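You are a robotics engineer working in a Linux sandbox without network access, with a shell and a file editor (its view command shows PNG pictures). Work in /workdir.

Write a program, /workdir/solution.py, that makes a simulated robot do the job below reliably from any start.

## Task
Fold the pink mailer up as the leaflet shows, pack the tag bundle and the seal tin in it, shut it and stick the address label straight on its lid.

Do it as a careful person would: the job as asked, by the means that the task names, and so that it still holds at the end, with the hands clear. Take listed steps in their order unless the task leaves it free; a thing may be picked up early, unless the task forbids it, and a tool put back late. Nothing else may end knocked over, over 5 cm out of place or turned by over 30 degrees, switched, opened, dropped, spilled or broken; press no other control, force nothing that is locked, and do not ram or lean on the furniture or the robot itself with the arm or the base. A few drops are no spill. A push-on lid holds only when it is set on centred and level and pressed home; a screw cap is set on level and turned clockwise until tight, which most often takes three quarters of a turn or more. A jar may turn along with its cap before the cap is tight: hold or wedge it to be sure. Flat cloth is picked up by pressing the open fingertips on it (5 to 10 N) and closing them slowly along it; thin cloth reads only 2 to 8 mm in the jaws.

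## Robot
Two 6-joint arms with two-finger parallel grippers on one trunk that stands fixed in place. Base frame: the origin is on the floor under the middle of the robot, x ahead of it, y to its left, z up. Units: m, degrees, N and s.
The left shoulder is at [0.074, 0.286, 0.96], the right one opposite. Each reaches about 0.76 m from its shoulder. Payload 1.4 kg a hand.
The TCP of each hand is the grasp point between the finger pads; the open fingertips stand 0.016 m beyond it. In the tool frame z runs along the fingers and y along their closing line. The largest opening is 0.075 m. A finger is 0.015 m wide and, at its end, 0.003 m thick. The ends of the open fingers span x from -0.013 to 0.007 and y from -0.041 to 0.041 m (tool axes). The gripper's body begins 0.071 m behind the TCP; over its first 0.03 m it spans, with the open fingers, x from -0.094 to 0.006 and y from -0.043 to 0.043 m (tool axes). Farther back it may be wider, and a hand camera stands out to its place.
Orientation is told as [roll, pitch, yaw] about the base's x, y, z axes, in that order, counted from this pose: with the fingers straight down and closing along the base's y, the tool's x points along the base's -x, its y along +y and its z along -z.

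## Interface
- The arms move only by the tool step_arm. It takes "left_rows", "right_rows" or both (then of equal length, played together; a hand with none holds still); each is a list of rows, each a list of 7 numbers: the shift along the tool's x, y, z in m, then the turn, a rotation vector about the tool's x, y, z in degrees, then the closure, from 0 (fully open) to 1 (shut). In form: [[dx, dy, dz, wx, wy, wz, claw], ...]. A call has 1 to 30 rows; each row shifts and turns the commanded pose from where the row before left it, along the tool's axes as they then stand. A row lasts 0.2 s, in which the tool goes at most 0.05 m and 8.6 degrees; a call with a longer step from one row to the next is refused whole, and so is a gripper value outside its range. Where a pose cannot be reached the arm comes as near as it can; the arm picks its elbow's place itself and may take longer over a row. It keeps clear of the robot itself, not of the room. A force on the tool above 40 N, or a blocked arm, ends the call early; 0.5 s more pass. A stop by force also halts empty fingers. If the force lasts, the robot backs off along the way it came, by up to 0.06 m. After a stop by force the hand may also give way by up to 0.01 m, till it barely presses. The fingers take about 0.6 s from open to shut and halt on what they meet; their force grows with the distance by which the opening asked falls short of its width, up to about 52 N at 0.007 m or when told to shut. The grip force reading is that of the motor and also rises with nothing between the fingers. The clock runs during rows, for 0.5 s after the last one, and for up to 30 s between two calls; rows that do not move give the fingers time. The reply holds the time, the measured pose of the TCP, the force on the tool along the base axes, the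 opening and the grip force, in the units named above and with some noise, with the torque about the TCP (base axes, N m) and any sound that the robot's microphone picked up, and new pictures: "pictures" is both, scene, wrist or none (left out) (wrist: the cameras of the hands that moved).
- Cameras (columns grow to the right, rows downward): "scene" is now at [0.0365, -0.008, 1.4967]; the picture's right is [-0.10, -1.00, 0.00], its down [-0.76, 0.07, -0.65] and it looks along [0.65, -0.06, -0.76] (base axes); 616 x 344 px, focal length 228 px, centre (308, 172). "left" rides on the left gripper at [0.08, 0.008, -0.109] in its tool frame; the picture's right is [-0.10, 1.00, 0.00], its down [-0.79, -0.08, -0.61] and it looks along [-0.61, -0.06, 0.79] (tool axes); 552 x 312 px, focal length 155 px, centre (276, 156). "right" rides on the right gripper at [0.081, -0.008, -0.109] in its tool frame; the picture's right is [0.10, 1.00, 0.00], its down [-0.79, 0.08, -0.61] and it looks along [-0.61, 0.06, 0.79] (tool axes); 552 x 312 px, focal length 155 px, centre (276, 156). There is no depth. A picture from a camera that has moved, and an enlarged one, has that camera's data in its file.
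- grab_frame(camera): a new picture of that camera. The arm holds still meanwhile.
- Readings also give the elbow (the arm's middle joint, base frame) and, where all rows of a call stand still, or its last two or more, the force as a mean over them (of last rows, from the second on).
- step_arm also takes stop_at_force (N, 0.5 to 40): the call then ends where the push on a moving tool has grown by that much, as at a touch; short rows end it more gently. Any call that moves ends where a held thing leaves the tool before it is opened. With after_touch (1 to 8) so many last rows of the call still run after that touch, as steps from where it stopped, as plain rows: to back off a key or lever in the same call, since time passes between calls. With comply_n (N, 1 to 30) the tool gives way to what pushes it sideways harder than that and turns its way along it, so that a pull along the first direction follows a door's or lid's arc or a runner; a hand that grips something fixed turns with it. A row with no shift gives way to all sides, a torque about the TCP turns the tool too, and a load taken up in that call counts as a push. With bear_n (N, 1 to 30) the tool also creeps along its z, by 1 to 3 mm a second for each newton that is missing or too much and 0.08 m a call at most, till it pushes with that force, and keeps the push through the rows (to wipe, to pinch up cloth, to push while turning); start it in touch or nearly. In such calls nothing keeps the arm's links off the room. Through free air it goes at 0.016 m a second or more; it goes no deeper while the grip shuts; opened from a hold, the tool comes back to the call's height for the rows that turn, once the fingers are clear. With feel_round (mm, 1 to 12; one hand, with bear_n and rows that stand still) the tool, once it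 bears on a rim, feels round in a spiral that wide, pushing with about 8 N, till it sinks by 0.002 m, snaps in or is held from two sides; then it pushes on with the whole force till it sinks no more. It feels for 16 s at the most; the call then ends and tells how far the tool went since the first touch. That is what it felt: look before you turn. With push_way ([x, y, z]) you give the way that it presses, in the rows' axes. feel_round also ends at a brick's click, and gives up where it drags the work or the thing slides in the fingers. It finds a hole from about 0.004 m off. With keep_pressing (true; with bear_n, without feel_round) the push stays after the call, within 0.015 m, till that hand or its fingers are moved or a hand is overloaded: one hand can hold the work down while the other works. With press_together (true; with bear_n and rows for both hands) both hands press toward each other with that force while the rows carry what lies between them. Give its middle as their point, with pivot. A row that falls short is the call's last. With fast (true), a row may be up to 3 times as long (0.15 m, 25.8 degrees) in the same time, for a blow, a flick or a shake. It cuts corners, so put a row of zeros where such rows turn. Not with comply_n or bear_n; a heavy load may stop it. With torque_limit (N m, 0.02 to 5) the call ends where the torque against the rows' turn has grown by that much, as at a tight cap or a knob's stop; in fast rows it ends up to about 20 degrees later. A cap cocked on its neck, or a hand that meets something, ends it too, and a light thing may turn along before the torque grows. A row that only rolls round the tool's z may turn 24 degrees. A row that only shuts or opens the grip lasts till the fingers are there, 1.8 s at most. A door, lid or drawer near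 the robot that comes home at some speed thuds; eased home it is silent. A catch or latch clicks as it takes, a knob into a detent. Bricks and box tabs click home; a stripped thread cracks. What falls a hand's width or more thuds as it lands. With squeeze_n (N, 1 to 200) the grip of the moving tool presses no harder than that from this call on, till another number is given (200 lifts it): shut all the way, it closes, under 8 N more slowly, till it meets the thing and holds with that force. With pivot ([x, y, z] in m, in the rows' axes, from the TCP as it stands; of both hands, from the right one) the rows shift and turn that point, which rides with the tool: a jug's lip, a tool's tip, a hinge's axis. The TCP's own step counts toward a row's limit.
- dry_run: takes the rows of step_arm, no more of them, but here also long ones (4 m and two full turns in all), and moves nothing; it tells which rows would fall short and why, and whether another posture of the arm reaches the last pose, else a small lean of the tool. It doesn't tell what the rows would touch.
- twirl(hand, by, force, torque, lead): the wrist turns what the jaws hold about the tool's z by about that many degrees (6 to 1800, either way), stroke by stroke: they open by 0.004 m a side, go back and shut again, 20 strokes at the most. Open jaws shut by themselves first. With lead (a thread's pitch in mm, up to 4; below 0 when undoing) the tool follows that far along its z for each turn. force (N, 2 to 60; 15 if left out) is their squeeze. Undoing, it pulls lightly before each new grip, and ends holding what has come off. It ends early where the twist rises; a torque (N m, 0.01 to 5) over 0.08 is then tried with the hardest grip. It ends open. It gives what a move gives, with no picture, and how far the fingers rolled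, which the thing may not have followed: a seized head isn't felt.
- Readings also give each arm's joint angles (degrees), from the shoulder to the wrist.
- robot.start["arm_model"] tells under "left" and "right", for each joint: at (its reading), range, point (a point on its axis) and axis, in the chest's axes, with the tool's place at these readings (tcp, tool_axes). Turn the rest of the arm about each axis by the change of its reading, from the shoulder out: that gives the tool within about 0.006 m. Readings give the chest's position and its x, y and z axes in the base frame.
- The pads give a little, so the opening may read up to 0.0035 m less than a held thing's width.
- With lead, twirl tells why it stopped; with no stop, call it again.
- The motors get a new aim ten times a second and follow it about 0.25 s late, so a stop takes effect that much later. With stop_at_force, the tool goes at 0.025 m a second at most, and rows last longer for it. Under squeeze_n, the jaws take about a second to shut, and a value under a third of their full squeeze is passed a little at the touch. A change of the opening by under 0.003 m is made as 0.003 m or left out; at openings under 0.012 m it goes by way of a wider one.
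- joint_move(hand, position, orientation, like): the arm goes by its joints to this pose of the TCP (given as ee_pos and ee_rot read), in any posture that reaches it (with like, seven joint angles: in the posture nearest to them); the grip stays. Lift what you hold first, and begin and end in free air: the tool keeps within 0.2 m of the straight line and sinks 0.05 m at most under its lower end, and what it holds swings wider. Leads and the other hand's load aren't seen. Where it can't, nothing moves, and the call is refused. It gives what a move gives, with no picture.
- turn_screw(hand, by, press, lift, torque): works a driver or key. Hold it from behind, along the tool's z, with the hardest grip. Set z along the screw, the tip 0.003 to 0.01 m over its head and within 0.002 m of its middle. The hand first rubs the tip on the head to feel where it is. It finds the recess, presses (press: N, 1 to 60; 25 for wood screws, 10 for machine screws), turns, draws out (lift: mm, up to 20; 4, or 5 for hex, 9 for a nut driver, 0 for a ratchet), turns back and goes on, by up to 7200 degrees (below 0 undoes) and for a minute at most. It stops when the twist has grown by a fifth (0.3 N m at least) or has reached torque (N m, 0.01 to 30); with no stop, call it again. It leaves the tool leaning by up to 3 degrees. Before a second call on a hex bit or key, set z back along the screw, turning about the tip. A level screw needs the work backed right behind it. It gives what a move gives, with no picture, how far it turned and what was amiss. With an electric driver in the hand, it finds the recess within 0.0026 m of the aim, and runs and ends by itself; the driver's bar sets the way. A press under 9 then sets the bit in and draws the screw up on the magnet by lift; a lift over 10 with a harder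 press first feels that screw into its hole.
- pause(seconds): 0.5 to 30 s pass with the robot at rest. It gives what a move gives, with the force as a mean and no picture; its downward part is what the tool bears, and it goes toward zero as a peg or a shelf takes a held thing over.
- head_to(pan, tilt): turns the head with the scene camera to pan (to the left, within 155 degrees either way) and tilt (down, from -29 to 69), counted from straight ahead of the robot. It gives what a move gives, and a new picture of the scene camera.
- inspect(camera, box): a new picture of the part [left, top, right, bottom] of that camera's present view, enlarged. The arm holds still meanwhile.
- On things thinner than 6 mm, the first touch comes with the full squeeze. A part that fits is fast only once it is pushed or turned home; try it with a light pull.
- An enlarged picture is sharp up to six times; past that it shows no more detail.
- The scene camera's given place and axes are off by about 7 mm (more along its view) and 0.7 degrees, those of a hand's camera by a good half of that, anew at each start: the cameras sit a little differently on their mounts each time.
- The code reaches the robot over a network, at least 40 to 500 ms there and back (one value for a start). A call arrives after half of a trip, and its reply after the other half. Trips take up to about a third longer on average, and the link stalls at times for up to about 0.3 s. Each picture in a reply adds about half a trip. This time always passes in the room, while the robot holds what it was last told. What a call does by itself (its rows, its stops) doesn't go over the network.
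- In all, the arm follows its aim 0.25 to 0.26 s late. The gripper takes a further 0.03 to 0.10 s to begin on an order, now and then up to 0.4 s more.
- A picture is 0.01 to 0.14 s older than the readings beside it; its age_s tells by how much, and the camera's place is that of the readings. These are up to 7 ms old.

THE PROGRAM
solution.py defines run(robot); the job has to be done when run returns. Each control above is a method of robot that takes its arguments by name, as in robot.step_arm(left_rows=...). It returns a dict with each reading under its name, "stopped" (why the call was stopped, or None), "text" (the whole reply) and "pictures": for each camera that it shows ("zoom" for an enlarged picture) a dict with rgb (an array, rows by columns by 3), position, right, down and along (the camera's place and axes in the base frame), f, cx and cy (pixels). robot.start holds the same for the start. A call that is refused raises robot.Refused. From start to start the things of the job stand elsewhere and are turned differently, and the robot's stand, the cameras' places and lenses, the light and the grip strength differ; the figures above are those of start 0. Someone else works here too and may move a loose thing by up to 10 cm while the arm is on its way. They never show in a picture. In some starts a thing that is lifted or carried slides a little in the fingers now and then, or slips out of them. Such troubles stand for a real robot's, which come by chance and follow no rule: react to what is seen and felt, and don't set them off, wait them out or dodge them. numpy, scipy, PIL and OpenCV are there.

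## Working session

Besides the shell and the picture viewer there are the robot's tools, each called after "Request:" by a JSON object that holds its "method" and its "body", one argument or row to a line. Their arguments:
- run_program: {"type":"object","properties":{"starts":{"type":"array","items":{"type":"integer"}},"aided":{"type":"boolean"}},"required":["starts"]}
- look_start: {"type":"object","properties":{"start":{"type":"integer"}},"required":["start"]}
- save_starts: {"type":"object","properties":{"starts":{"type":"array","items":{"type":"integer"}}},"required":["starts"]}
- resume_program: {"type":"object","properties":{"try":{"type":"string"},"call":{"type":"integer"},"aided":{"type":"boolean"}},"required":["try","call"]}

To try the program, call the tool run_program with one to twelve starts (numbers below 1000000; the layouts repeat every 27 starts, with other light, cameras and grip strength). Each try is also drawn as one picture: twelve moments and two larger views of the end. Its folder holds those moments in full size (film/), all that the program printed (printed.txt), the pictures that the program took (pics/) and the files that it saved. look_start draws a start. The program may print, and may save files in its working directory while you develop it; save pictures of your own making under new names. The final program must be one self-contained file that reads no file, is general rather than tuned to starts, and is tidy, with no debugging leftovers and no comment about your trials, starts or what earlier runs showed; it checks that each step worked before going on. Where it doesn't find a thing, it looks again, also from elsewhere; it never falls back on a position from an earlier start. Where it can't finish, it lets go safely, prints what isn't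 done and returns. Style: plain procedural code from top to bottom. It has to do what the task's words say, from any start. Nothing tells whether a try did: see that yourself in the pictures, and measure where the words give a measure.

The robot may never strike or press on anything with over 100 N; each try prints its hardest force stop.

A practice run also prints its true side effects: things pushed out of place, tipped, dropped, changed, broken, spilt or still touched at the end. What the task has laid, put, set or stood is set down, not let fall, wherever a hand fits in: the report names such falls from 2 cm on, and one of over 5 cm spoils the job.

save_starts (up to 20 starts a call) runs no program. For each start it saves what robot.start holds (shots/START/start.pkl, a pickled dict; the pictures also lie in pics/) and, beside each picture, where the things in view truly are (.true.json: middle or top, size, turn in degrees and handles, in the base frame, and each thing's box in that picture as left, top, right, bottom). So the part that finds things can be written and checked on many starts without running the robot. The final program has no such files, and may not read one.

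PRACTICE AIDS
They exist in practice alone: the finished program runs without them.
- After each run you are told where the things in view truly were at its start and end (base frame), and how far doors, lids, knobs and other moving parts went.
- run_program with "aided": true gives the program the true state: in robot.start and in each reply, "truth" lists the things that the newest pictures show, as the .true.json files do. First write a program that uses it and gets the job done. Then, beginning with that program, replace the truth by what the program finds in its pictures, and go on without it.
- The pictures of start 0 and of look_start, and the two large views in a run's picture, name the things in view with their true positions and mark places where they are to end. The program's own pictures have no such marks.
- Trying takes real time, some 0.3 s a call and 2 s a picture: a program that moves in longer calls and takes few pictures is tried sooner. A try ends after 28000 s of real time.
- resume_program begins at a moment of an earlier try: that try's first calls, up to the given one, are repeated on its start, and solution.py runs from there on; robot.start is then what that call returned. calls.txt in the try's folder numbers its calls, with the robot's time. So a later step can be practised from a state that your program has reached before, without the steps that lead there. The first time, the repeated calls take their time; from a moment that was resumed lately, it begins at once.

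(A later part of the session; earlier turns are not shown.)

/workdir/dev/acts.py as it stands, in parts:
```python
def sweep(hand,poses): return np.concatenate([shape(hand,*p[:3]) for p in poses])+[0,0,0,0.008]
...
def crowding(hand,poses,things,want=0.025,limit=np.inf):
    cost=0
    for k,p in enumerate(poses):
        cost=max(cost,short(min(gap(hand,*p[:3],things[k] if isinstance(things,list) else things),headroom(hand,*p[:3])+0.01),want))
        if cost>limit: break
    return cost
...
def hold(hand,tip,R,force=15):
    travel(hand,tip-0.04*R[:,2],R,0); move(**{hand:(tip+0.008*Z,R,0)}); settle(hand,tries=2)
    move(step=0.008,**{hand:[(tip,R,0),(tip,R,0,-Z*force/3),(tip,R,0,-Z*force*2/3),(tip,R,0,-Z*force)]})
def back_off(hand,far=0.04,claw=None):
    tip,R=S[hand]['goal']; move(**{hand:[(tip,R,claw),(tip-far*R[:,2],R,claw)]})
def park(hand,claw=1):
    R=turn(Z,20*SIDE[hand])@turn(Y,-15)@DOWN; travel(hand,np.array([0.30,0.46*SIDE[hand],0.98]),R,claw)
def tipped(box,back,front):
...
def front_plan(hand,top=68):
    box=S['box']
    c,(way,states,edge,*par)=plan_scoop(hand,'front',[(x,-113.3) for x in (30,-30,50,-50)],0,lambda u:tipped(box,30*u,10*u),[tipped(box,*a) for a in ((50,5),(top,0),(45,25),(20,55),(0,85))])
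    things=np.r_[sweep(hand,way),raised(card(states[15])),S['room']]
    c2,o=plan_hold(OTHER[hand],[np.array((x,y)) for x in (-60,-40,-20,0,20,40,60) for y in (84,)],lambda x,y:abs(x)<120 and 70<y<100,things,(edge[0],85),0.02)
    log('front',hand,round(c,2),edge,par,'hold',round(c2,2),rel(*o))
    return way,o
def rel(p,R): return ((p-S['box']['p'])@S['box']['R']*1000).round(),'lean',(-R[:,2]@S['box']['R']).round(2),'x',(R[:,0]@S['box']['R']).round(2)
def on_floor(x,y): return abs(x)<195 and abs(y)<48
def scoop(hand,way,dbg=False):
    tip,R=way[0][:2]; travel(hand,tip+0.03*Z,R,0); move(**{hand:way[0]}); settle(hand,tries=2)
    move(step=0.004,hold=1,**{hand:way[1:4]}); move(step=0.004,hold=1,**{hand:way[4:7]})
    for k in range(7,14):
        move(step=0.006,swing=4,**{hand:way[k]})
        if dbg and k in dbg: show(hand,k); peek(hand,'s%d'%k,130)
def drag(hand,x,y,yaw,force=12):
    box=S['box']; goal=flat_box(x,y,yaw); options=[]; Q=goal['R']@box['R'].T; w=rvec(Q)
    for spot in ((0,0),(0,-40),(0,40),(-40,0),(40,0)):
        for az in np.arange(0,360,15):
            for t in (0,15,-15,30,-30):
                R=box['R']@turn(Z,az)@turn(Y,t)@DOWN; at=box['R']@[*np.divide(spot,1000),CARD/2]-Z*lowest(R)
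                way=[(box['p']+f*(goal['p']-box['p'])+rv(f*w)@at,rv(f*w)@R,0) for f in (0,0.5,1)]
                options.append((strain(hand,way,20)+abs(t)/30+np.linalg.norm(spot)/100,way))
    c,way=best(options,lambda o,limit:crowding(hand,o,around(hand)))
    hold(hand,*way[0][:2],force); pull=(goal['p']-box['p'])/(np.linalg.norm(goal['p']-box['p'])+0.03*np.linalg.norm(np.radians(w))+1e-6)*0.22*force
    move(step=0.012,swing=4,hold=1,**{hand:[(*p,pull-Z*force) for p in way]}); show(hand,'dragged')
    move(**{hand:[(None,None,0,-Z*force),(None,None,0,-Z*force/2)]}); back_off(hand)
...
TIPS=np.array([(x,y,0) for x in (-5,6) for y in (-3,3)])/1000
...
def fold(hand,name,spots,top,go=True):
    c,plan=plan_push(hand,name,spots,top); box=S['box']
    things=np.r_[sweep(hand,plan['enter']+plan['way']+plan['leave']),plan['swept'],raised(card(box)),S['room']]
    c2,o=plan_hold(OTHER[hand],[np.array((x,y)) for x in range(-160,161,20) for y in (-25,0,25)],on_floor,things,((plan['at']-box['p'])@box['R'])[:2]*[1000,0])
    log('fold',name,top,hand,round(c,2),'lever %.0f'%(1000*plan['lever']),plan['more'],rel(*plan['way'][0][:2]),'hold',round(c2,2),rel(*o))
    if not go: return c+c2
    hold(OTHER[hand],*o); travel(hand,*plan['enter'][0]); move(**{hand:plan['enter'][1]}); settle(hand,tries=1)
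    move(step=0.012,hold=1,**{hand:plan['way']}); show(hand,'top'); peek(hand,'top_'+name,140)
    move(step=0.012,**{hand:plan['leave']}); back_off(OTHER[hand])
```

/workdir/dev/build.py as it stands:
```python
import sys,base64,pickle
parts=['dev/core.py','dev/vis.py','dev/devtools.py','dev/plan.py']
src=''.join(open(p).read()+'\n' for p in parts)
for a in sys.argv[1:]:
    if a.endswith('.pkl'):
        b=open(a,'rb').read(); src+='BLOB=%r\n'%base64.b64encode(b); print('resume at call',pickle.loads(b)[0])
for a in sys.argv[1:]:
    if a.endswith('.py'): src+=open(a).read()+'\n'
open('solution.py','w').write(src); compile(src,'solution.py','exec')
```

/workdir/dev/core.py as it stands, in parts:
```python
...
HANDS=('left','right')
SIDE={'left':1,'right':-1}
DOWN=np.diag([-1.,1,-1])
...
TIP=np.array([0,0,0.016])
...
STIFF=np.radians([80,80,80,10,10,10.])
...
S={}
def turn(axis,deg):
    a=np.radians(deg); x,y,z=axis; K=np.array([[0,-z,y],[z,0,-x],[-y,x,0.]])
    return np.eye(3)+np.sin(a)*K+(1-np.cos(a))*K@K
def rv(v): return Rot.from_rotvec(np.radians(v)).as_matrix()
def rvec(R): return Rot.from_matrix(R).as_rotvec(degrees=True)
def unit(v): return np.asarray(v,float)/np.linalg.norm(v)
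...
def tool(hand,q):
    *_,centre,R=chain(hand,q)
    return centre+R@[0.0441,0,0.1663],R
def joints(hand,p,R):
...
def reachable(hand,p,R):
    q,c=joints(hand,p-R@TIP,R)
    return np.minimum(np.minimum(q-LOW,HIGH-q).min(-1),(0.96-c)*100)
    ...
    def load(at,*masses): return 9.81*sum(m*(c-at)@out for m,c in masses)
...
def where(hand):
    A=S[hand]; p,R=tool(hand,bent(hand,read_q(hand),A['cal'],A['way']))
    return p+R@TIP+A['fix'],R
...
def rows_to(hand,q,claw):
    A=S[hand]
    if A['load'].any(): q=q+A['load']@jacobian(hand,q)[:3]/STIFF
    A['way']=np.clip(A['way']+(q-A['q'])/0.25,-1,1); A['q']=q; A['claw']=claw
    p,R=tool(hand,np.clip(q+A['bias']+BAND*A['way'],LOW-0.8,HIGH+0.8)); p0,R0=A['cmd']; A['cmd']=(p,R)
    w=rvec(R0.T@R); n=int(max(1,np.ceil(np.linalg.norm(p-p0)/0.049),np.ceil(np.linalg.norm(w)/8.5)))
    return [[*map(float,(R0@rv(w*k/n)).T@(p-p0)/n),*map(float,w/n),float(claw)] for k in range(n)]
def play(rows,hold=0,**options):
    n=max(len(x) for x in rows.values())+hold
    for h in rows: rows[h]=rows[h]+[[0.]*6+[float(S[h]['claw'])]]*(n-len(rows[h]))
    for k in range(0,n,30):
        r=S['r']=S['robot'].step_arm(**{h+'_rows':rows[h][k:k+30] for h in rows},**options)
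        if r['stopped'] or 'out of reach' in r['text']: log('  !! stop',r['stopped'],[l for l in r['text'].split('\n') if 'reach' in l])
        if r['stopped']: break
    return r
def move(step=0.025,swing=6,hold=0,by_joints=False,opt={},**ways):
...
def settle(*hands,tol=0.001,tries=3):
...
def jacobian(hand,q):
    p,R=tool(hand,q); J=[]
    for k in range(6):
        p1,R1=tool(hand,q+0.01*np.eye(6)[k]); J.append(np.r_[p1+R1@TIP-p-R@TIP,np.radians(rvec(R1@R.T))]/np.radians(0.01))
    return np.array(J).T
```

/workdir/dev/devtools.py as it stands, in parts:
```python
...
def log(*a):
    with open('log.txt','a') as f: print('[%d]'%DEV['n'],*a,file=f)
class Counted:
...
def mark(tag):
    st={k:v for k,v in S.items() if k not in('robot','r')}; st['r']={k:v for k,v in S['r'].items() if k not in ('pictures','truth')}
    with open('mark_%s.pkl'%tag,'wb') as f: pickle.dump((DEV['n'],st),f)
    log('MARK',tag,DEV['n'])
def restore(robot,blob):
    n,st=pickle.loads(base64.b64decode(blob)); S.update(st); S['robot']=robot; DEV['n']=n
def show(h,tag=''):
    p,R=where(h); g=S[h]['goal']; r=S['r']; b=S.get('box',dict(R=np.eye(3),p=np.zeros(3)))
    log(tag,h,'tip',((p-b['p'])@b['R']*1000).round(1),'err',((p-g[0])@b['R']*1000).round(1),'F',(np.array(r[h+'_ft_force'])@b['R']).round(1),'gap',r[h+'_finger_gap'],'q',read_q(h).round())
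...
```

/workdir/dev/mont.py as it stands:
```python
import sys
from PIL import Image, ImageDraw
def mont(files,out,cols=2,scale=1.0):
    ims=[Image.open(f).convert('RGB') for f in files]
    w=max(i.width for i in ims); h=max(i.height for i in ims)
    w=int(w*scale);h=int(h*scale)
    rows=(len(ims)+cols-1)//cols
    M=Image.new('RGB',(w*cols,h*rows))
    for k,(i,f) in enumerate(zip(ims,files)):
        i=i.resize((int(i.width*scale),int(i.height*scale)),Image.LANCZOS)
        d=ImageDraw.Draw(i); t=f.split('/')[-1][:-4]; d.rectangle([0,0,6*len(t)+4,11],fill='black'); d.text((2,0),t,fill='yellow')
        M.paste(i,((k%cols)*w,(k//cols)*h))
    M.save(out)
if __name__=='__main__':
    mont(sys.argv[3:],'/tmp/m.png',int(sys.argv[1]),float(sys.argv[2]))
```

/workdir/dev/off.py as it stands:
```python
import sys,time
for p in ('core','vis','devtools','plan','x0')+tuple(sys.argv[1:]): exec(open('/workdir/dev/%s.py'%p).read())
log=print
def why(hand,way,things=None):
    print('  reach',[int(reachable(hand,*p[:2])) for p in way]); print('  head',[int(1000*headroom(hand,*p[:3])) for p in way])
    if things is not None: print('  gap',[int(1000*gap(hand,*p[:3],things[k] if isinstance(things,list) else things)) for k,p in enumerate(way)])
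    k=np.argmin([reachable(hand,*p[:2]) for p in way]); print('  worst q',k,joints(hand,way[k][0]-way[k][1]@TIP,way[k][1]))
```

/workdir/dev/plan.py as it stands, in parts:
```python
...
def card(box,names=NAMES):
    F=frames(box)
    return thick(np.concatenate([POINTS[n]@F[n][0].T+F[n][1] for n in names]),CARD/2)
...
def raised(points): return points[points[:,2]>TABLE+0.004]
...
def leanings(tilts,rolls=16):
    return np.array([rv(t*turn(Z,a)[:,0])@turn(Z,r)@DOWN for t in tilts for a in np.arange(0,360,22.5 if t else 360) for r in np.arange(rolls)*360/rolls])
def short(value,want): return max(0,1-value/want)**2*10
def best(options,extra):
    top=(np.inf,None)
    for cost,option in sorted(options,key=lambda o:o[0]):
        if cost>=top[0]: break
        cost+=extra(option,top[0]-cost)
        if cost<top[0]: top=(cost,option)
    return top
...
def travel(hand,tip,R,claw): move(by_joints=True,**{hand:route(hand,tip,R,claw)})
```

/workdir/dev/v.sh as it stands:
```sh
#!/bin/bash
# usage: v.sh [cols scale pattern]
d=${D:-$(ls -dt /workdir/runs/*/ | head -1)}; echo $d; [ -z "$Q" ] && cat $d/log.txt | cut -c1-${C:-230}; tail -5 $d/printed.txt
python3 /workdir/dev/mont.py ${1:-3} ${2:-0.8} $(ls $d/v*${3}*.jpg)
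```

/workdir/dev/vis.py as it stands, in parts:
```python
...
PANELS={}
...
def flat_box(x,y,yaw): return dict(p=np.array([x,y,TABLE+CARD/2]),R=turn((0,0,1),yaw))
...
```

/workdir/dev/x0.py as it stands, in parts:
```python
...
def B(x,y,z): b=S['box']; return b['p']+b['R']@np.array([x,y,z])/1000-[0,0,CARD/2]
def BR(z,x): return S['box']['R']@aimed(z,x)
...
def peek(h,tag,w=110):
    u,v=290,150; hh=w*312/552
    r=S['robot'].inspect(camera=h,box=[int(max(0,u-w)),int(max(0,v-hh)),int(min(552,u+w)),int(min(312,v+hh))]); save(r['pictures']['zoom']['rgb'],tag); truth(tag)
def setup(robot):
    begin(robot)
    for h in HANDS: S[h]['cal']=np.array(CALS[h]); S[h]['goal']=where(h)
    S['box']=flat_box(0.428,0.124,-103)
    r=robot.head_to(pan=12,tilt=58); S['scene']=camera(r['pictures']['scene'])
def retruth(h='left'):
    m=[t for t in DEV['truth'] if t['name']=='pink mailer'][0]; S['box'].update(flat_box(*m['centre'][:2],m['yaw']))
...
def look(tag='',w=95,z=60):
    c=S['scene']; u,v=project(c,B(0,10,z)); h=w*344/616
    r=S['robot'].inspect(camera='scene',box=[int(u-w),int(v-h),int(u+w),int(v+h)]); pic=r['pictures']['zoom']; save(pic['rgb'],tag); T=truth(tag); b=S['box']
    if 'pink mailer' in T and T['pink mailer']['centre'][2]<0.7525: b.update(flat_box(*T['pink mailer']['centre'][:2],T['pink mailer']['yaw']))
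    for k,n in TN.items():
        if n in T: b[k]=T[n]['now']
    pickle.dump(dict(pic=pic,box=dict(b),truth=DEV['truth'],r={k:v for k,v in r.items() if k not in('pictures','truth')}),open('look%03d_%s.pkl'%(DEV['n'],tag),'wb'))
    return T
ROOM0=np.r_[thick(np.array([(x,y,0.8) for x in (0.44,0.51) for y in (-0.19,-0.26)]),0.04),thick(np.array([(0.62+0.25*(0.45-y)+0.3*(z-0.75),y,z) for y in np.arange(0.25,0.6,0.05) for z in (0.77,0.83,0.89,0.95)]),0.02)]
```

```bash
cd /workdir; C=170 dev/v.sh 4 0.65
```

```text
/workdir/runs/022_start0/
[4]    T start 428 124 751 -103 t0 | 
[10] dragged left tip [  0.8 -27.5   0.8] err [-19.2  -3.3   0.1] F [-4.5 -1.5 12.6] gap 0.0747 q [-30.  48.  -2.  47.   3.  19.]
[14]    T dragged 418 110 751 -101 t0 | 
[14] MARK a 14
[14] front right 0.33 (30, -113.3) [8, 180] hold 72.24 (array([-60.,  84.,   1.]), 'lean', array([0., 0., 1.]), 'x', array([-0., -1.,  0.]))
[19] hold left tip [-58.   84.3  -2.6] err [ 2.   0.3 -3.3] F [ 0.3 -4.6 17.5] gap 0.0747 q [-17.  71. -48.  67.   0.  -9.]
[20]   !! stop None ['right hand out of reach, approached as far as the arm can: row 23 (row 23: the arm would meet the other arm; short by 0.034 m and 4.0 degrees)']
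[22]   !! stop None ['right hand out of reach, approached as far as the arm can: row 1 (row 1: the arm would meet the other arm; short by 0.01 m and 1.0 degrees)']
[23]   !! stop None ['right hand out of reach, approached as far as the arm can: row 1 (row 1: the arm would meet the other arm; short by 0.046 m and 6.0 degrees)']
[27] 8 right tip [ 64.3 -23.5  28.9] err [34.3 51.6  8.6] F [ 2.8 -1.7 -2. ] gap 0.0751 q [ 50.  55. -24.  52.  -1. -25.]
[28]    T s8 418 110 751 -101 t0 | 
[29]   !! stop None ['right hand out of reach, approached as far as the arm can: row 1 (row 1: the arm would meet the other arm; short by 0.005 m and 2.0 degrees)']
[29] 9 right tip [ 64.8 -21.7  30.4] err [ 34.8  52.  -22.3] F [-7.9  5.  -2.5] gap 0.0751 q [ 50.  55. -24.  52.  -1. -25.]
[30]    T s9 418 110 751 -101 t0 | 
[31]   !! stop None ['right hand out of reach, approached as far as the arm can: row 1 (row 1: the arm would meet the other arm; short by 0.005 m and 3.0 degrees)']
[31] 10 right tip [ 65.  -21.2  30.5] err [ 35.   53.2 -61. ] F [-2.5  1.  -1.8] gap 0.0751 q [ 50.  55. -24.  51.  -1. -25.]
[32]    T s10 418 110 751 -101 t0 | 
[33] 11 right tip [ 64.5 -24.8  15.2] err [ 34.5  35.8 -65.8] F [-6.4  4.5 -1.4] gap 0.0751 q [ 51.  54. -19.  45.  -5. -25.]
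[34]    T s11 418 110 751 -101 t0 | 
[36] 13 right tip [ 57.4 -23.9  26.7] err [ 27.4  44.8 -52.5] F [-10.2   5.5  -1.8] gap 0.0 q [ 51.  54. -22.  48.  -2. -24.]
[37]    T s13 418 110 751 -101 t0 | 
[38]   !! stop None ['right hand out of reach, approached as far as the arm can: row 5 (row 5: the arm would meet the other arm; short by 0.008 m and 3.0 degrees)']
[38] 14 right tip [63.4 16.5 36.8] err [ 33.4  53.2 -78.6] F [ 8.4 -6.2  0. ] gap 0.0 q [ 42.  64. -45.  65.   9. -31.]
[39]    T f14 418 110 751 -101 t0 | 
[40]   !! stop None ['right hand out of reach, approached as far as the arm can: row 1 (row 1: the arm would meet the other arm; short by 0.01 m and 4.0 degrees)']
[40] 15 right tip [63.4 16.6 36.9] err [  33.4   16.1 -100.5] F [ 6.3 -4.2 -0.4] gap 0.0 q [ 42.  64. -45.  65.   9. -31.]
[41]    T f15 418 110 751 -101 t0 | 
[42]   !! stop None ['right hand out of reach, approached as far as the arm can: row 3 (row 3: the arm would meet the other arm; short by 0.01 m and 0.0 degrees)']
[42] 16 right tip [62.6 -4.6 28.5] err [ 32.6  30.9 -84.6] F [-2.   2.  -1.7] gap 0.0 q [ 44.  62. -38.  61.  10. -28.]
[43]    T f16 418 110 751 -101 t0 | 
[44]   !! stop None ['right hand out of reach, approached as far as the arm can: row 1 (row 1: the arm would meet the other arm; short by 0.016 m and 2.0 degrees)']
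[44] 17 right tip [62.6 -4.6 28.7] err [ 32.6  54.  -44.5] F [-4.1  4.2 -1.6] gap 0.0 q [ 44.  62. -38.  62.  10. -28.]
[45]    T f17 418 110 751 -101 t0 | 
[46] 18 right tip [ 56.1 -13.1   8.2] err [ 26.1  46.  -27.8] F [-0.4 -0.3  0.8] gap 0.0 q [ 42.  68. -46.  65.  19. -30.]
[47]    T f18 418 110 751 -101 t0 | 
[53]    T front 418 110 751 -101 t0 | 
[53] MARK b 53
```

View /tmp/m.png

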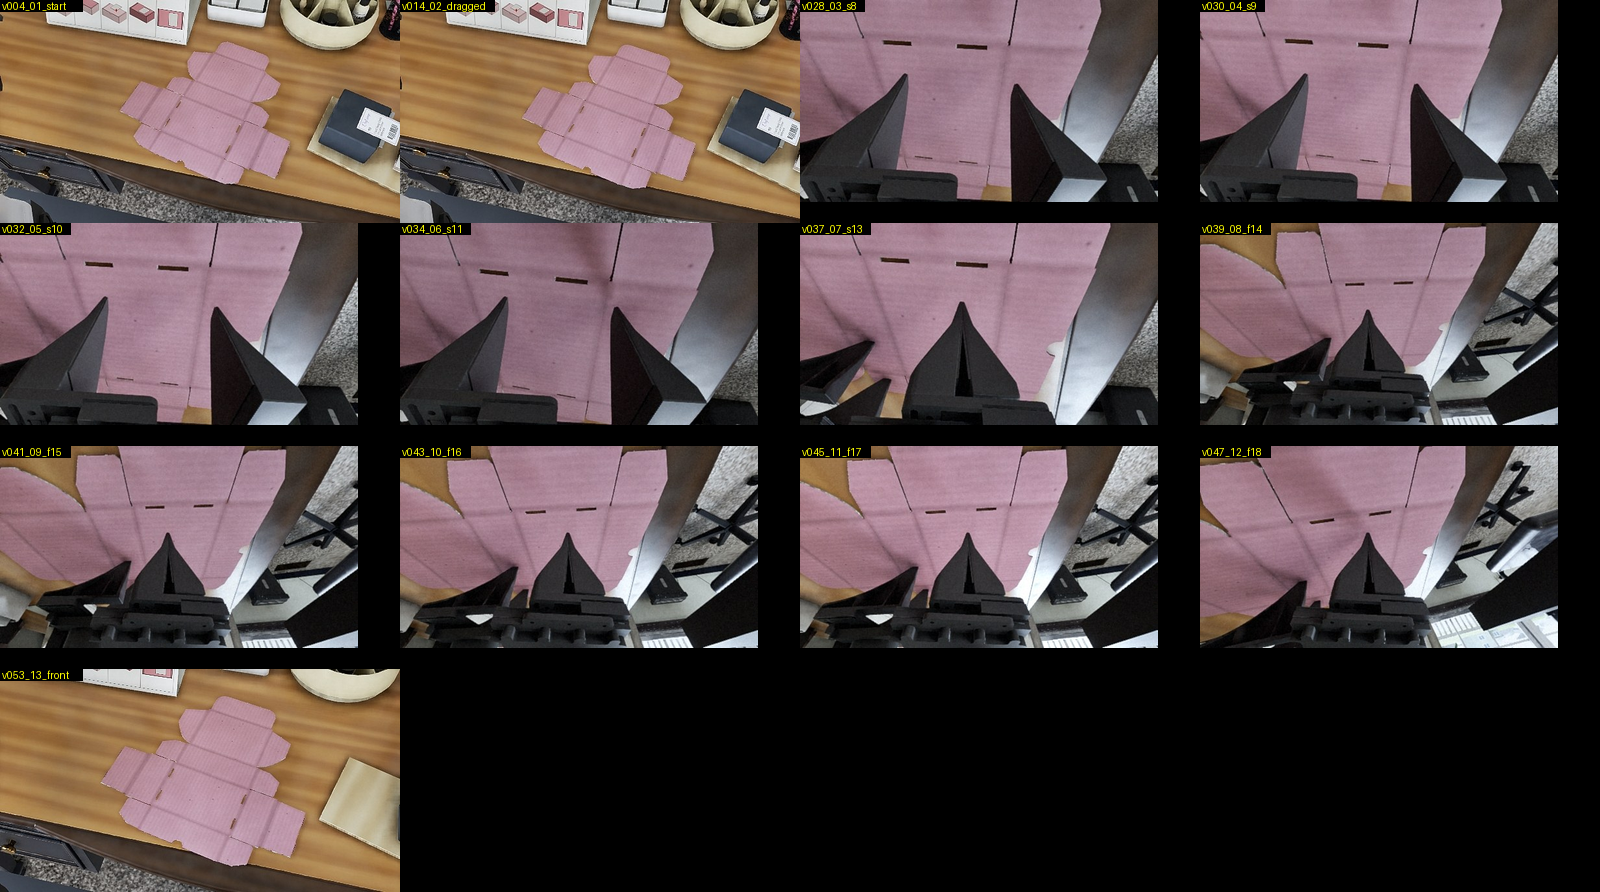

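```bash
cd /workdir; python3 - <<'E'
s=open('dev/core.py').read()
s=s.replace("""        if r['stopped'] or 'out of reach' in r['text']: log('  !! stop',r['stopped'],[l for l in r['text'].split('\\n') if 'reach' in l])
        if r['stopped']: break""","""        if r['stopped'] or 'out of reach' in r['text']: raise RuntimeError('stop %s %s'%(r['stopped'],[l for l in r['text'].split('\\n') if 'reach' in l]))""")
open('dev/core.py','w').write(s)
s=open('dev/acts.py').read()
a=s.index('def drag('); b=s.index('WEDGE=')
s=s[:a]+'''DRAG_SPOTS=[('innerL',-180,0),('innerR',180,0),('outerL',-115,0),('outerR',115,0),('base',-50,0),('base',50,0),('front',-55,-85),('front',55,-85),('lid',0,170),('tuck',0,250)]
def lying(name): return name=='base' or abs(S['box'].get(name,0))<4 and lying(PANELS[name]['parent'])
def drag(x,y,yaw,force=4.5):
    box=S['box']; goal=flat_box(x,y,yaw); w=rvec(goal['R']@box['R'].T); ways={}; Rs=leanings((0,20,40),8)
    states=[dict(box,p=box['p']+f*(goal['p']-box['p']),R=rv(f*w)@box['R']) for f in np.linspace(0,1,5)]
    things=[np.r_[raised(card(s)),S['room']] for s in states]; taken=None
    for hand in HANDS[::-1]:
        options=[]
        for name,*spot in DRAG_SPOTS:
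            line=[s['p']+s['R']@[*np.divide(spot,1000),CARD/2] for s in states]
            apart=line[2][1]*10 if taken is None else short(np.linalg.norm(spot-taken),300)
            margin=np.min([reachable(hand,p,Rs) for p in (line[0],line[0]+0.05*Z,line[-1],line[-1]+0.05*Z)],0)
            options+=[(short(m,15)+apart+2*(1-R[2,2]**2),([(p-Z*(TIPS@R[2]).min(),R,1) for p in line],spot)) for m,R in zip(margin,Rs) if m>2 and lying(name)]
        cost,(way,taken)=best(options,lambda o,limit:crowding(hand,o[0],things,0.03,limit)); taken=np.array(taken); ways[hand]=way; log('drag',hand,round(cost,1),rel(*way[0][:2]))
        things=[np.r_[t,sweep(hand,[p,(p[0]+0.05*Z,*p[1:])])] for t,p in zip(things,way)]
    for hand,way in ways.items(): travel(hand,way[0][0]+0.05*Z,*way[0][1:])
    move(**{h:(way[0][0]+0.008*Z,None,1) for h,way in ways.items()}); settle(*HANDS,tries=1)
    move(step=0.008,hold=1,**{h:[(*way[0],-Z*force*f) for f in (0,0.5,1)] for h,way in ways.items()})
    move(step=0.015,hold=1,**{h:[(*p,force*(0.25*(p[0]-p0[0])/(np.linalg.norm(p[0]-p0[0])+0.002)-Z)) for p0,p in zip(way,way[1:])] for h,way in ways.items()})
    for h in HANDS: show(h,'dragged')
    move(**{h:[(*way[-1],-Z*force/2),way[-1],(way[-1][0]+0.05*Z,None,1)] for h,way in ways.items()}); box.update(goal)
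'''+s[b:]
s=s.replace("    return way,o\n","    assert c+c2<25\n    return way,o\n").replace("    if not go: return c+c2\n","    if not go: return c+c2\n    assert c+c2<25\n")
s=s.replace("def park(hand,claw=1):\n    R=turn(Z,20*SIDE[hand])@turn(Y,-15)@DOWN; travel(hand,np.array([0.30,0.46*SIDE[hand],0.98]),R,claw)","def park(*hands):\n    for hand in hands or HANDS: travel(hand,np.array([0.30,0.46*SIDE[hand],0.98]),turn(Z,20*SIDE[hand])@turn(Y,-15)@DOWN,1)")
open('dev/acts.py','w').write(s)
E
cat > dev/e16.py <<'E'
def run(robot):
    robot=Counted(robot); setup(robot); S['room']=ROOM0
    park(); look('start',130)
    drag(0.40,0.11,-50); park(); look('dragged',130); mark('a')
    way,o=front_plan('right'); hold('left',*o); show('left','hold')
    scoop('right',way,(8,9,10,11,13))
    for k in range(14,len(way)):
        move(step=0.012,swing=4,right=way[k]); show('right',k); peek('right','f%d'%k,200)
    back_off('left'); move(right=(None,None,0.7),hold=3); back_off('right',0.05); S['box'].update(front=45,back=30); park(); look('front',110); mark('b')
E
python3 dev/build.py dev/x0.py dev/acts.py dev/e16.py
```

```text
(no output)
```

Request:
{"method": "run_program", "body": {
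  "starts": [0],
  "aided": true
}}

```text
start 0: the program crashed; ended at 37 s after 14 calls; force stops 0; side effects: none; picture: runs/023_start0/film.png
truly, at the start (base frame, m): pink mailer middle [0.428, 0.124, 0.751], turned -103.0 degrees; tag bundle middle [0.436, -0.348, 0.768], turned -18.0 degrees; pink mailer inside top [0.432, 0.123, 0.752], turned -103.0 degrees; seal tin middle [0.412, -0.421, 0.767], turned -18.0 degrees; address label middle [0.464, -0.262, 0.834], turned -18.0 degrees; pink mailer right front ear middle [0.322, 0.038, 0.751], turned to -0.0 degrees (shut 90.0, open 0.0); pink mailer front wall middle [0.345, 0.143, 0.751], turned to 0.0 degrees (shut 90.0, open 0.0); pink mailer right outer wall middle [0.401, 0.012, 0.751], turned to -0.0 degrees (shut 90.0, open 0.0); pink mailer right wall top middle [0.394, -0.019, 0.751], turned to 0.0 degrees (shut 90.0, open 0.0); pink mailer right inner wall middle [0.387, -0.049, 0.751], turned to 0.0 degrees (shut 90.0, open 0.0); pink mailer right back ear middle [0.484, -0.001, 0.751], turned to 0.0 degrees (shut 90.0, open 0.0); pink mailer left front ear middle [0.371, 0.248, 0.751], turned to -0.0 degrees (shut 90.0, open 0.0); pink mailer back wall middle [0.511, 0.104, 0.751], turned to -0.0 degrees (shut 90.0, open 0.0); pink mailer left outer wall middle [0.454, 0.236, 0.751], turned to -0.0 degrees (shut 90.0, open 0.0); pink mailer left wall top middle [0.461, 0.266, 0.751], turned to 0.0 degrees (shut 90.0, open 0.0); label feeder middle [0.476, -0.223, 0.796], turned -18.0 degrees
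truly, at the end (base frame, m): pink mailer middle [0.464, 0.133, 0.751], turned -84.0 degrees; tag bundle middle [0.436, -0.348, 0.768], turned -18.0 degrees; pink mailer inside top [0.468, 0.134, 0.752], turned -84.0 degrees; seal tin middle [0.412, -0.421, 0.767], turned -18.0 degrees; address label middle [0.464, -0.262, 0.834], turned -18.0 degrees; pink mailer left inner wall middle [0.446, 0.31, 0.751], turned to 0.1 degrees (shut 90.0, open 0.0); swap goods board middle [0.45, -0.305, 0.754], turned -18.0 degrees; pink mailer left wall top middle [0.449, 0.279, 0.751], turned to -0.1 degrees (shut 90.0, open 0.0); pink mailer left front ear middle [0.37, 0.232, 0.751], turned to 0.0 degrees (shut 90.0, open 0.0); pink mailer left outer wall middle [0.453, 0.248, 0.751], turned to 0.0 degrees (shut 90.0, open 0.0); label feeder middle [0.476, -0.223, 0.796], turned -18.0 degrees; pink mailer left back ear middle [0.536, 0.249, 0.751], turned to 0.0 degrees (shut 90.0, open 0.0); pink mailer front wall middle [0.38, 0.125, 0.751], turned to 0.0 degrees (shut 90.0, open 0.0); desk top right drawer middle [0.512, -0.512, 0.636], slid to 0.0 (shut 0.0, open 0.33); desk top left drawer middle [0.512, 0.589, 0.636], slid to 0.0 (shut 0.0, open 0.33)
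truly, parts that move: pink mailer right front ear turns from 90 (shut) to 0 (open) degrees: -0 at the start, -0 to -0 on the way, 0 at the end; pink mailer front wall turns from 90 (shut) to 0 (open) degrees: 0 at the start, 0 to 0 on the way, 0 at the end; pink mailer right outer wall turns from 90 (shut) to 0 (open) degrees: -0 at the start, -0 to -0 on the way, 0 at the end; pink mailer right wall top turns from 90 (shut) to 0 (open) degrees: 0 at the start, -0.1 to 0 on the way, -0.1 at the end; pink mailer right inner wall turns from 90 (shut) to 0 (open) degrees: 0 at the start, 0 to 0.1 on the way, 0.1 at the end; pink mailer right back ear turns from 90 (shut) to 0 (open) degrees: 0 at the start, 0 to 0 on the way, 0 at the end; pink mailer left front ear turns from 90 (shut) to 0 (open) degrees: -0 at the start, -0 to -0 on the way, 0 at the end; pink mailer back wall turns from 90 (shut) to 0 (open) degrees: -0 at the start, -0 to -0 on the way, -0 at the end
Traceback (most recent call last):
  File "solution.py", line 502, in run
    way,o=front_plan('right'); hold('left',*o); show('left','hold')
          ~~~~~~~~~~^^^^^^^^^
  File "solution.py", line 420, in front_plan
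    assert c+c2<25
           ^^^^^^^
AssertionError
```

```bash
cd /workdir; C=170 dev/v.sh 4 0.65
```

```text
/workdir/runs/023_start0/
[4]    T start 428 124 751 -103 t0 | 
[4] drag right -0.3 (array([180.,   0.,   3.]), 'lean', array([-0.06, -0.34,  0.94]), 'x', array([0.52, 0.79, 0.32]))
[4] drag left 0.0 (array([-180.,   -0.,    1.]), 'lean', array([0., 0., 1.]), 'x', array([ 0.22, -0.97,  0.  ]))
[10] dragged left tip [ -96.5 -147.    -0.8] err [-8.1 20.9 -1.5] F [-4.   5.7  2.7] gap 0.0 q [-11.  21.  44.  20.   1. -13.]
[10] dragged right tip [138.3 109.6   0.5] err [ 10.  -10.   -2.3] F [ 8.6 -7.3  7.7] gap 0.0 q [ 40.  61. -24.  48. -15. -97.]
[14]    T dragged 464 133 751 -84 t0 | 
[14] MARK a 14
[14] front right 1.31 (30, -113.3) [16, 180] hold 27.1 (array([-60.,  84.,   4.]), 'lean', array([-0.  , -0.5 ,  0.87]), 'x', array([-0.  , -0.87, -0.5 ]))
          ~~~~~~~~~~^^^^^^^^^
  File "solution.py", line 420, in front_plan
    assert c+c2<25
           ^^^^^^^
AssertionError
```

View /tmp/m.png

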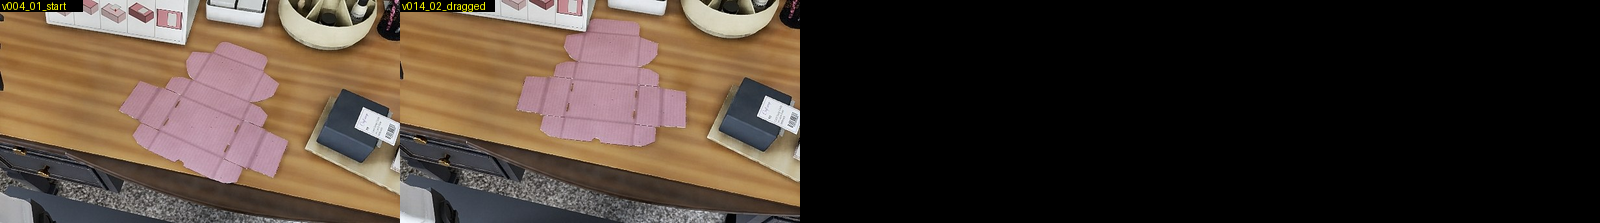

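```bash
cd /workdir; cat > dev/e17.py <<'E'
def run(robot):
    robot=Counted(robot); restore(robot,BLOB); h='left'; k=0
    for claw,tilt,az in ((1,0,0),(0,0,0),(1,25,0),(1,25,90),(1,25,180)):
        for N in (3,6,12):
            look('x'); p0=S['box']['p'].copy(); y0=rvec(S['box']['R'])[2]
            R=turn(turn(Z,az)[:,1],tilt)@DOWN; tip=B(0,0,1.5)-Z*(TIPS@R[2]).min(); d=unit((np.array([0.40,0.2 if k%2 else 0.1,0])-p0)*[1,1,0]); k+=1
            travel(h,tip+0.03*Z,R,claw); move(left=(tip+0.008*Z,R,claw)); settle(h,tries=1)
            move(step=0.008,hold=1,left=[(tip,R,claw,-Z*N*f) for f in (0,0.5,1)]); a=where(h)[0]
            move(step=0.008,hold=2,left=(tip+0.07*d,R,claw,-Z*N)); b=where(h)[0]
            move(left=[(b*[1,1,0]+tip*Z,R,claw,-Z*N),(None,R,claw),(b+0.04*Z,R,claw)]); peek(h,'p',270); retruth(); m=S['box']['p']-p0
            log('RES claw',claw,'tilt',tilt,az,'N',N,'dir',d.round(1),'finger %.0f card %.0f dyaw %.0f z %.1f'%(1000*(b-a)@d,1000*m@d,rvec(S['box']['R'])[2]-y0,1000*(b[2]-tip[2])))
E
python3 dev/build.py dev/x0.py dev/acts.py dev/e17.py runs/023_start0/mark_a.pkl
```

```text
resume at call 14
```

Request:
{"method": "resume_program", "body": {
  "try": "runs/023_start0",
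  "call": 14,
  "aided": true
}}

```text
start 0: the program crashed; ended at 125 s after 69 calls; force stops 0; side effects: swap box is still touched; picture: runs/024_start0/film.png
truly, at the start (base frame, m): pink mailer middle [0.428, 0.124, 0.751], turned -103.0 degrees; tag bundle middle [0.436, -0.348, 0.768], turned -18.0 degrees; pink mailer inside top [0.432, 0.123, 0.752], turned -103.0 degrees; seal tin middle [0.412, -0.421, 0.767], turned -18.0 degrees; address label middle [0.464, -0.262, 0.834], turned -18.0 degrees; pink mailer right front ear middle [0.322, 0.038, 0.751], turned to -0.0 degrees (shut 90.0, open 0.0); pink mailer front wall middle [0.345, 0.143, 0.751], turned to 0.0 degrees (shut 90.0, open 0.0); pink mailer right outer wall middle [0.401, 0.012, 0.751], turned to -0.0 degrees (shut 90.0, open 0.0); pink mailer right wall top middle [0.394, -0.019, 0.751], turned to 0.0 degrees (shut 90.0, open 0.0); pink mailer right inner wall middle [0.387, -0.049, 0.751], turned to 0.0 degrees (shut 90.0, open 0.0); pink mailer right back ear middle [0.484, -0.001, 0.751], turned to 0.0 degrees (shut 90.0, open 0.0); pink mailer left front ear middle [0.371, 0.248, 0.751], turned to -0.0 degrees (shut 90.0, open 0.0); pink mailer back wall middle [0.511, 0.104, 0.751], turned to -0.0 degrees (shut 90.0, open 0.0); pink mailer left outer wall middle [0.454, 0.236, 0.751], turned to -0.0 degrees (shut 90.0, open 0.0); pink mailer left wall top middle [0.461, 0.266, 0.751], turned to 0.0 degrees (shut 90.0, open 0.0); label feeder middle [0.476, -0.223, 0.796], turned -18.0 degrees
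truly, at the end (base frame, m): pink mailer middle [0.436, 0.131, 0.751], turned -88.0 degrees; tag bundle middle [0.436, -0.348, 0.768], turned -18.0 degrees; pink mailer inside top [0.44, 0.131, 0.752], turned -88.0 degrees; seal tin middle [0.412, -0.421, 0.767], turned -18.0 degrees; address label middle [0.464, -0.262, 0.834], turned -18.0 degrees; pink mailer back wall middle [0.521, 0.134, 0.751], turned to 0.0 degrees (shut 90.0, open 0.0); pink mailer right back ear middle [0.523, 0.026, 0.751], turned to 0.1 degrees (shut 90.0, open 0.0); pink mailer right outer wall middle [0.44, 0.016, 0.751], turned to 0.0 degrees (shut 90.0, open 0.0); pink mailer front wall middle [0.351, 0.128, 0.751], turned to 0.0 degrees (shut 90.0, open 0.0); pink mailer left back ear middle [0.516, 0.242, 0.751], turned to 0.1 degrees (shut 90.0, open 0.0); pink mailer left outer wall middle [0.432, 0.246, 0.751], turned to 0.0 degrees (shut 90.0, open 0.0); pink mailer lid middle [0.605, 0.137, 0.751], turned to -0.0 degrees (shut 90.0, open 0.0); pink mailer right wall top middle [0.441, -0.015, 0.751], turned to -0.0 degrees (shut 90.0, open 0.0); pink mailer left wall top middle [0.431, 0.277, 0.751], turned to -0.1 degrees (shut 90.0, open 0.0); pink mailer right front ear middle [0.356, 0.02, 0.751], turned to 0.0 degrees (shut 90.0, open 0.0); pink mailer left front ear middle [0.349, 0.236, 0.751], turned to 0.1 degrees (shut 90.0, open 0.0)
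truly, parts that move: pink mailer right front ear turns from 90 (shut) to 0 (open) degrees: -0 at the start, -0 to 0.1 on the way, 0 at the end; pink mailer front wall turns from 90 (shut) to 0 (open) degrees: 0 at the start, 0 to 0.1 on the way, 0 at the end; pink mailer right outer wall turns from 90 (shut) to 0 (open) degrees: -0 at the start, -0 to -0 on the way, 0 at the end; pink mailer right wall top turns from 90 (shut) to 0 (open) degrees: 0 at the start, -0.1 to 0 on the way, -0 at the end; pink mailer right inner wall turns from 90 (shut) to 0 (open) degrees: 0 at the start, 0 to 0.1 on the way, 0.1 at the end; pink mailer right back ear turns from 90 (shut) to 0 (open) degrees: 0 at the start, 0 to 0.1 on the way, 0.1 at the end; pink mailer left front ear turns from 90 (shut) to 0 (open) degrees: -0 at the start, -0 to 0.1 on the way, 0.1 at the end; pink mailer back wall turns from 90 (shut) to 0 (open) degrees: -0 at the start, -0 to -0 on the way, 0 at the end
Traceback (most recent call last):
  File "solution.py", line 506, in run
    move(step=0.008,hold=1,left=[(tip,R,claw,-Z*N*f) for f in (0,0.5,1)]); a=where(h)[0]
    ~~~~^^^^^^^^^^^^^^^^^^^^^^^^^^^^^^^^^^^^^^^^^^^^^^^^^^^^^^^^^^^^^^^^^
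  File "solution.py", line 98, in move
    return play(rows,hold,**opt)
  File "solution.py", line 79, in play
    if r['stopped'] or 'out of reach' in r['text']: raise RuntimeError('stop %s %s'%(r['stopped'],[l for l in r['text'].split('\n') if 'reach' in l]))
                                                    ^^^^^^^^^^^^^^^^^^^^^^^^^^^^^^^^^^^^^^^^^^^^^^^^^^^^^^^^^^^^^^^^^^^^^^^^^^^^^^^^^^^^^^^^^^^^^^^^^^
RuntimeError: stop stopped in row 5 (left hand): the arm was blocked (hand on something outside); the commanded pose is now the measured one []
```

```bash
cd /workdir; grep RES $(ls -dt runs/*/ | head -1)/log.txt
```

```text
[22] RES claw 1 tilt 0 0 N 3 dir [-0.9 -0.5 -0. ] finger 56 card 38 dyaw 1 z 0.4
[30] RES claw 1 tilt 0 0 N 6 dir [-0.3  0.9 -0. ] finger 53 card 41 dyaw -6 z -0.5
[38] RES claw 1 tilt 0 0 N 12 dir [-0.3 -1.  -0. ] finger 33 card 28 dyaw 1 z -1.5
[46] RES claw 0 tilt 0 0 N 3 dir [-0.1  1.  -0. ] finger 59 card 47 dyaw -3 z 0.5
[54] RES claw 0 tilt 0 0 N 6 dir [-0. -1. -0.] finger 53 card 45 dyaw 1 z 1.0
[62] RES claw 0 tilt 0 0 N 12 dir [ 0.  1. -0.] finger 42 card 36 dyaw -1 z 1.8
[70] RES claw 1 tilt 25 0 N 3 dir [-0.1 -1.  -0. ] finger 67 card 68 dyaw 3 z -0.6
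[78] RES claw 1 tilt 25 0 N 6 dir [-0.4  0.9 -0. ] finger 60 card 36 dyaw 0 z -2.5
```

```bash
cd /workdir; cat > /tmp/t.py <<'E'
exec(open('/workdir/dev/off.py').read()); exec(open('/workdir/dev/acts.py').read())
def off(h,tip,R,F):
    q=joints(h,tip-R@TIP,R)[0]; dq=np.array(F)@jacobian(h,q)[:3]/STIFF; p,Q=tool(h,q+dq); p0,_=tool(h,q)
    print(h,F,'dq',dq.round(1),'dp',((p-p0)*1000).round(),'|dp| %.0f'%np.linalg.norm((p-p0)*1000),'dR %.1f'%np.linalg.norm(rvec(Q@R.T)))
off('left',np.array([0.436,0.131,0.752]),turn(Y,25)@DOWN,[0,0,-12.]);off('left',np.array([0.436,0.131,0.752]),turn(Y,25)@DOWN,[0,0,-6.])
off('left',np.array([0.436,0.131,0.752]),DOWN,[0,0,-12.])
S['box']=flat_box(0.418,0.11,-101); off('left',B(-60,84,1),BR(-Z,-Y),[0,0,-15.])
S['box']=flat_box(0.428,0.124,-103); m=pickle.load(open('/workdir/runs/013_start0/mark_a.pkl','rb'))[1]; off('right',*m['right']['goal'],[0,0,-17.]);off('left',B(-10,92,1),BR(-Z,-X),[0,0,-14.])
off('left',np.array([0.436,0.131,0.752]),DOWN,[4.5,0,-9.]);off('left',np.array([0.436,0.131,0.752]),DOWN,[-4.5,0,-9.])
E
python3 /tmp/t.py; tail -4 runs/024_start0/calls.txt | cut -c1-1500; grep -h "blocked" runs/*/log.txt runs/*/printed.txt | cut -c1-200 | sort | uniq -c | head
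```

```text
left [0, 0, -12.0] dq [ 0.   3.2  1.  -9.7  2.4  0. ] dp [ 20.   0. -46.] |dp| 51 dR 6.0
left [0, 0, -6.0] dq [ 0.   1.6  0.5 -4.8  1.2  0. ] dp [ 10.   0. -23.] |dp| 26 dR 3.0
left [0, 0, -12.0] dq [ 0.   3.4  1.6 -2.8  1.1  0. ] dp [ -8.   7. -30.] |dp| 32 dR 2.4
left [0, 0, -15.0] dq [ 0.   4.9  2.2 -3.8  0.4  0. ] dp [-13.   5. -49.] |dp| 51 dR 3.4
right [0, 0, -17.0] dq [ 0.   6.2  3.8  9.6 -0.2 -0. ] dp [-65. -64. -74.] |dp| 117 dR 19.5
left [0, 0, -14.0] dq [ 0.   4.8  2.3 -0.9 -3.4  0. ] dp [-29.   4. -50.] |dp| 58 dR 7.1
left [4.5, 0, -9.0] dq [ 0.5  1.9  0.1 -8.2  2.6  0. ] dp [ 30.   1. -18.] |dp| 35 dR 6.8
left [-4.5, 0, -9.0] dq [-0.5  3.1  2.3  4.  -0.9 -0. ] dp [-42.  10. -22.] |dp| 48 dR 9.5
80 121.5 s step_arm
81 122.4 s step_arm
82 123.5 s step_arm
83 125.2 s step_arm
      1 RuntimeError: stop stopped in row 5 (left hand): the arm was blocked (hand on something outside); the commanded pose is now the measured one []
```

```bash
cd /workdir; python3 - <<'E'
s=open('dev/core.py').read()
s=s.replace("    if A['load'].any(): q=q+A['load']@jacobian(hand,q)[:3]/STIFF\n","    if A['load'].any():\n        J=jacobian(hand,q)[:3]; give=A['load']@J/STIFF; q=q+give*min(1,0.045/np.linalg.norm(J@np.radians(give)))\n")
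open('dev/core.py','w').write(s)
s=open('dev/acts.py').read()
s=s.replace("force=4.5):","force=8):").replace("force*(0.25*","force*(0.5*")
open('dev/acts.py','w').write(s)
E
cat > dev/e16.py <<'E'
def run(robot):
    robot=Counted(robot); restore(robot,BLOB)
    for k in range(3):
        drag(0.40,0.11,-50); park(); look('dragged',130)
        if np.linalg.norm(S['box']['p'][:2]-[0.4,0.11])<0.015 and abs(rvec(S['box']['R'])[2]+50)<6: break
    mark('a')
    way,o=front_plan('right'); hold('left',*o); show('left','hold')
    scoop('right',way,(8,9,10,11,13))
    for k in range(14,len(way)):
        move(step=0.012,swing=4,right=way[k]); show('right',k); peek('right','f%d'%k,200)
    back_off('left'); move(right=(None,None,0.7),hold=3); back_off('right',0.05); S['box'].update(front=45,back=30); park(); look('front',110); mark('b')
E
python3 dev/build.py dev/x0.py dev/acts.py dev/e16.py runs/023_start0/mark_a.pkl
```

```text
resume at call 14
```

Request:
{"method": "resume_program", "body": {
  "try": "runs/023_start0",
  "call": 14,
  "aided": true
}}

```text
start 0: the program crashed; ended at 141 s after 39 calls; force stops 0; side effects: swap box back is still touched; swap box left back ear is still touched; picture: runs/025_start0/film.png
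truly, at the start (base frame, m): pink mailer middle [0.428, 0.124, 0.751], turned -103.0 degrees; tag bundle middle [0.436, -0.348, 0.768], turned -18.0 degrees; pink mailer inside top [0.432, 0.123, 0.752], turned -103.0 degrees; seal tin middle [0.412, -0.421, 0.767], turned -18.0 degrees; address label middle [0.464, -0.262, 0.834], turned -18.0 degrees; pink mailer right front ear middle [0.322, 0.038, 0.751], turned to -0.0 degrees (shut 90.0, open 0.0); pink mailer front wall middle [0.345, 0.143, 0.751], turned to 0.0 degrees (shut 90.0, open 0.0); pink mailer right outer wall middle [0.401, 0.012, 0.751], turned to -0.0 degrees (shut 90.0, open 0.0); pink mailer right wall top middle [0.394, -0.019, 0.751], turned to 0.0 degrees (shut 90.0, open 0.0); pink mailer right inner wall middle [0.387, -0.049, 0.751], turned to 0.0 degrees (shut 90.0, open 0.0); pink mailer right back ear middle [0.484, -0.001, 0.751], turned to 0.0 degrees (shut 90.0, open 0.0); pink mailer left front ear middle [0.371, 0.248, 0.751], turned to -0.0 degrees (shut 90.0, open 0.0); pink mailer back wall middle [0.511, 0.104, 0.751], turned to -0.0 degrees (shut 90.0, open 0.0); pink mailer left outer wall middle [0.454, 0.236, 0.751], turned to -0.0 degrees (shut 90.0, open 0.0); pink mailer left wall top middle [0.461, 0.266, 0.751], turned to 0.0 degrees (shut 90.0, open 0.0); label feeder middle [0.476, -0.223, 0.796], turned -18.0 degrees
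truly, at the end (base frame, m): pink mailer middle [0.434, 0.129, 0.751], turned -65.0 degrees; tag bundle middle [0.436, -0.348, 0.768], turned -18.0 degrees; pink mailer inside top [0.438, 0.131, 0.752], turned -65.0 degrees; seal tin middle [0.412, -0.421, 0.767], turned -18.0 degrees; address label middle [0.464, -0.262, 0.834], turned -18.0 degrees; pink mailer left back ear middle [0.463, 0.262, 0.751], turned to 0.0 degrees (shut 90.0, open 0.0); pink mailer back wall middle [0.511, 0.165, 0.751], turned to -0.0 degrees (shut 90.0, open 0.0); pink mailer right front ear middle [0.405, -0.005, 0.751], turned to 0.0 degrees (shut 90.0, open 0.0); pink mailer front wall middle [0.358, 0.093, 0.751], turned to 0.0 degrees (shut 90.0, open 0.0); pink mailer left outer wall middle [0.385, 0.233, 0.751], turned to 0.0 degrees (shut 90.0, open 0.0); pink mailer left lid wing middle [0.546, 0.292, 0.751], turned to 0.0 degrees (shut 90.0, open 0.0); pink mailer left wall top middle [0.371, 0.261, 0.751], turned to -0.1 degrees (shut 90.0, open 0.0); pink mailer lid middle [0.587, 0.201, 0.751], turned to 0.0 degrees (shut 90.0, open 0.0); pink mailer right outer wall middle [0.484, 0.025, 0.751], turned to 0.0 degrees (shut 90.0, open 0.0); pink mailer right wall top middle [0.497, -0.003, 0.751], turned to -0.1 degrees (shut 90.0, open 0.0); pink mailer left inner wall middle [0.358, 0.289, 0.751], turned to 0.1 degrees (shut 90.0, open 0.0)
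truly, parts that move: pink mailer right front ear turns from 90 (shut) to 0 (open) degrees: -0 at the start, -0 to -0 on the way, 0 at the end; pink mailer front wall turns from 90 (shut) to 0 (open) degrees: 0 at the start, 0 to 0 on the way, 0 at the end; pink mailer right outer wall turns from 90 (shut) to 0 (open) degrees: -0 at the start, -0 to -0 on the way, 0 at the end; pink mailer right wall top turns from 90 (shut) to 0 (open) degrees: 0 at the start, -0.1 to 0 on the way, -0.1 at the end; pink mailer right inner wall turns from 90 (shut) to 0 (open) degrees: 0 at the start, 0 to 0.1 on the way, 0.1 at the end; pink mailer right back ear turns from 90 (shut) to 0 (open) degrees: 0 at the start, 0 to 0 on the way, 0 at the end; pink mailer left front ear turns from 90 (shut) to 0 (open) degrees: -0 at the start, -0 to -0 on the way, 0 at the end; pink mailer back wall turns from 90 (shut) to 0 (open) degrees: -0 at the start, -0 to -0 on the way, -0 at the end
Traceback (most recent call last):
  File "solution.py", line 507, in run
    scoop('right',way,(8,9,10,11,13))
    ~~~~~^^^^^^^^^^^^^^^^^^^^^^^^^^^^
  File "solution.py", line 427, in scoop
    tip,R=way[0][:2]; travel(hand,tip+0.03*Z,R,0); move(**{hand:way[0]}); settle(hand,tries=2)
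                      ~~~~~~^^^^^^^^^^^^^^^^^^^^^
  File "solution.py", line 326, in travel
    def travel(hand,tip,R,claw): move(by_joints=True,**{hand:route(hand,tip,R,claw)})
                                 ~~~~^^^^^^^^^^^^^^^^^^^^^^^^^^^^^^^^^^^^^^^^^^^^^^^^
  File "solution.py", line 99, in move
    return play(rows,hold,**opt)
  File "solution.py", line 80, in play
    if r['stopped'] or 'out of reach' in r['text']: raise RuntimeError('stop %s %s'%(r['stopped'],[l for l in r['text'].split('\n') if 'reach' in l]))
                                                    ^^^^^^^^^^^^^^^^^^^^^^^^^^^^^^^^^^^^^^^^^^^^^^^^^^^^^^^^^^^^^^^^^^^^^^^^^^^^^^^^^^^^^^^^^^^^^^^^^^
RuntimeError: stop None ['right hand out of reach, approached as far as the arm can: row 25 (row 25: the arm would meet the other arm; short by 0.018 m and 3.0 degrees)']
```

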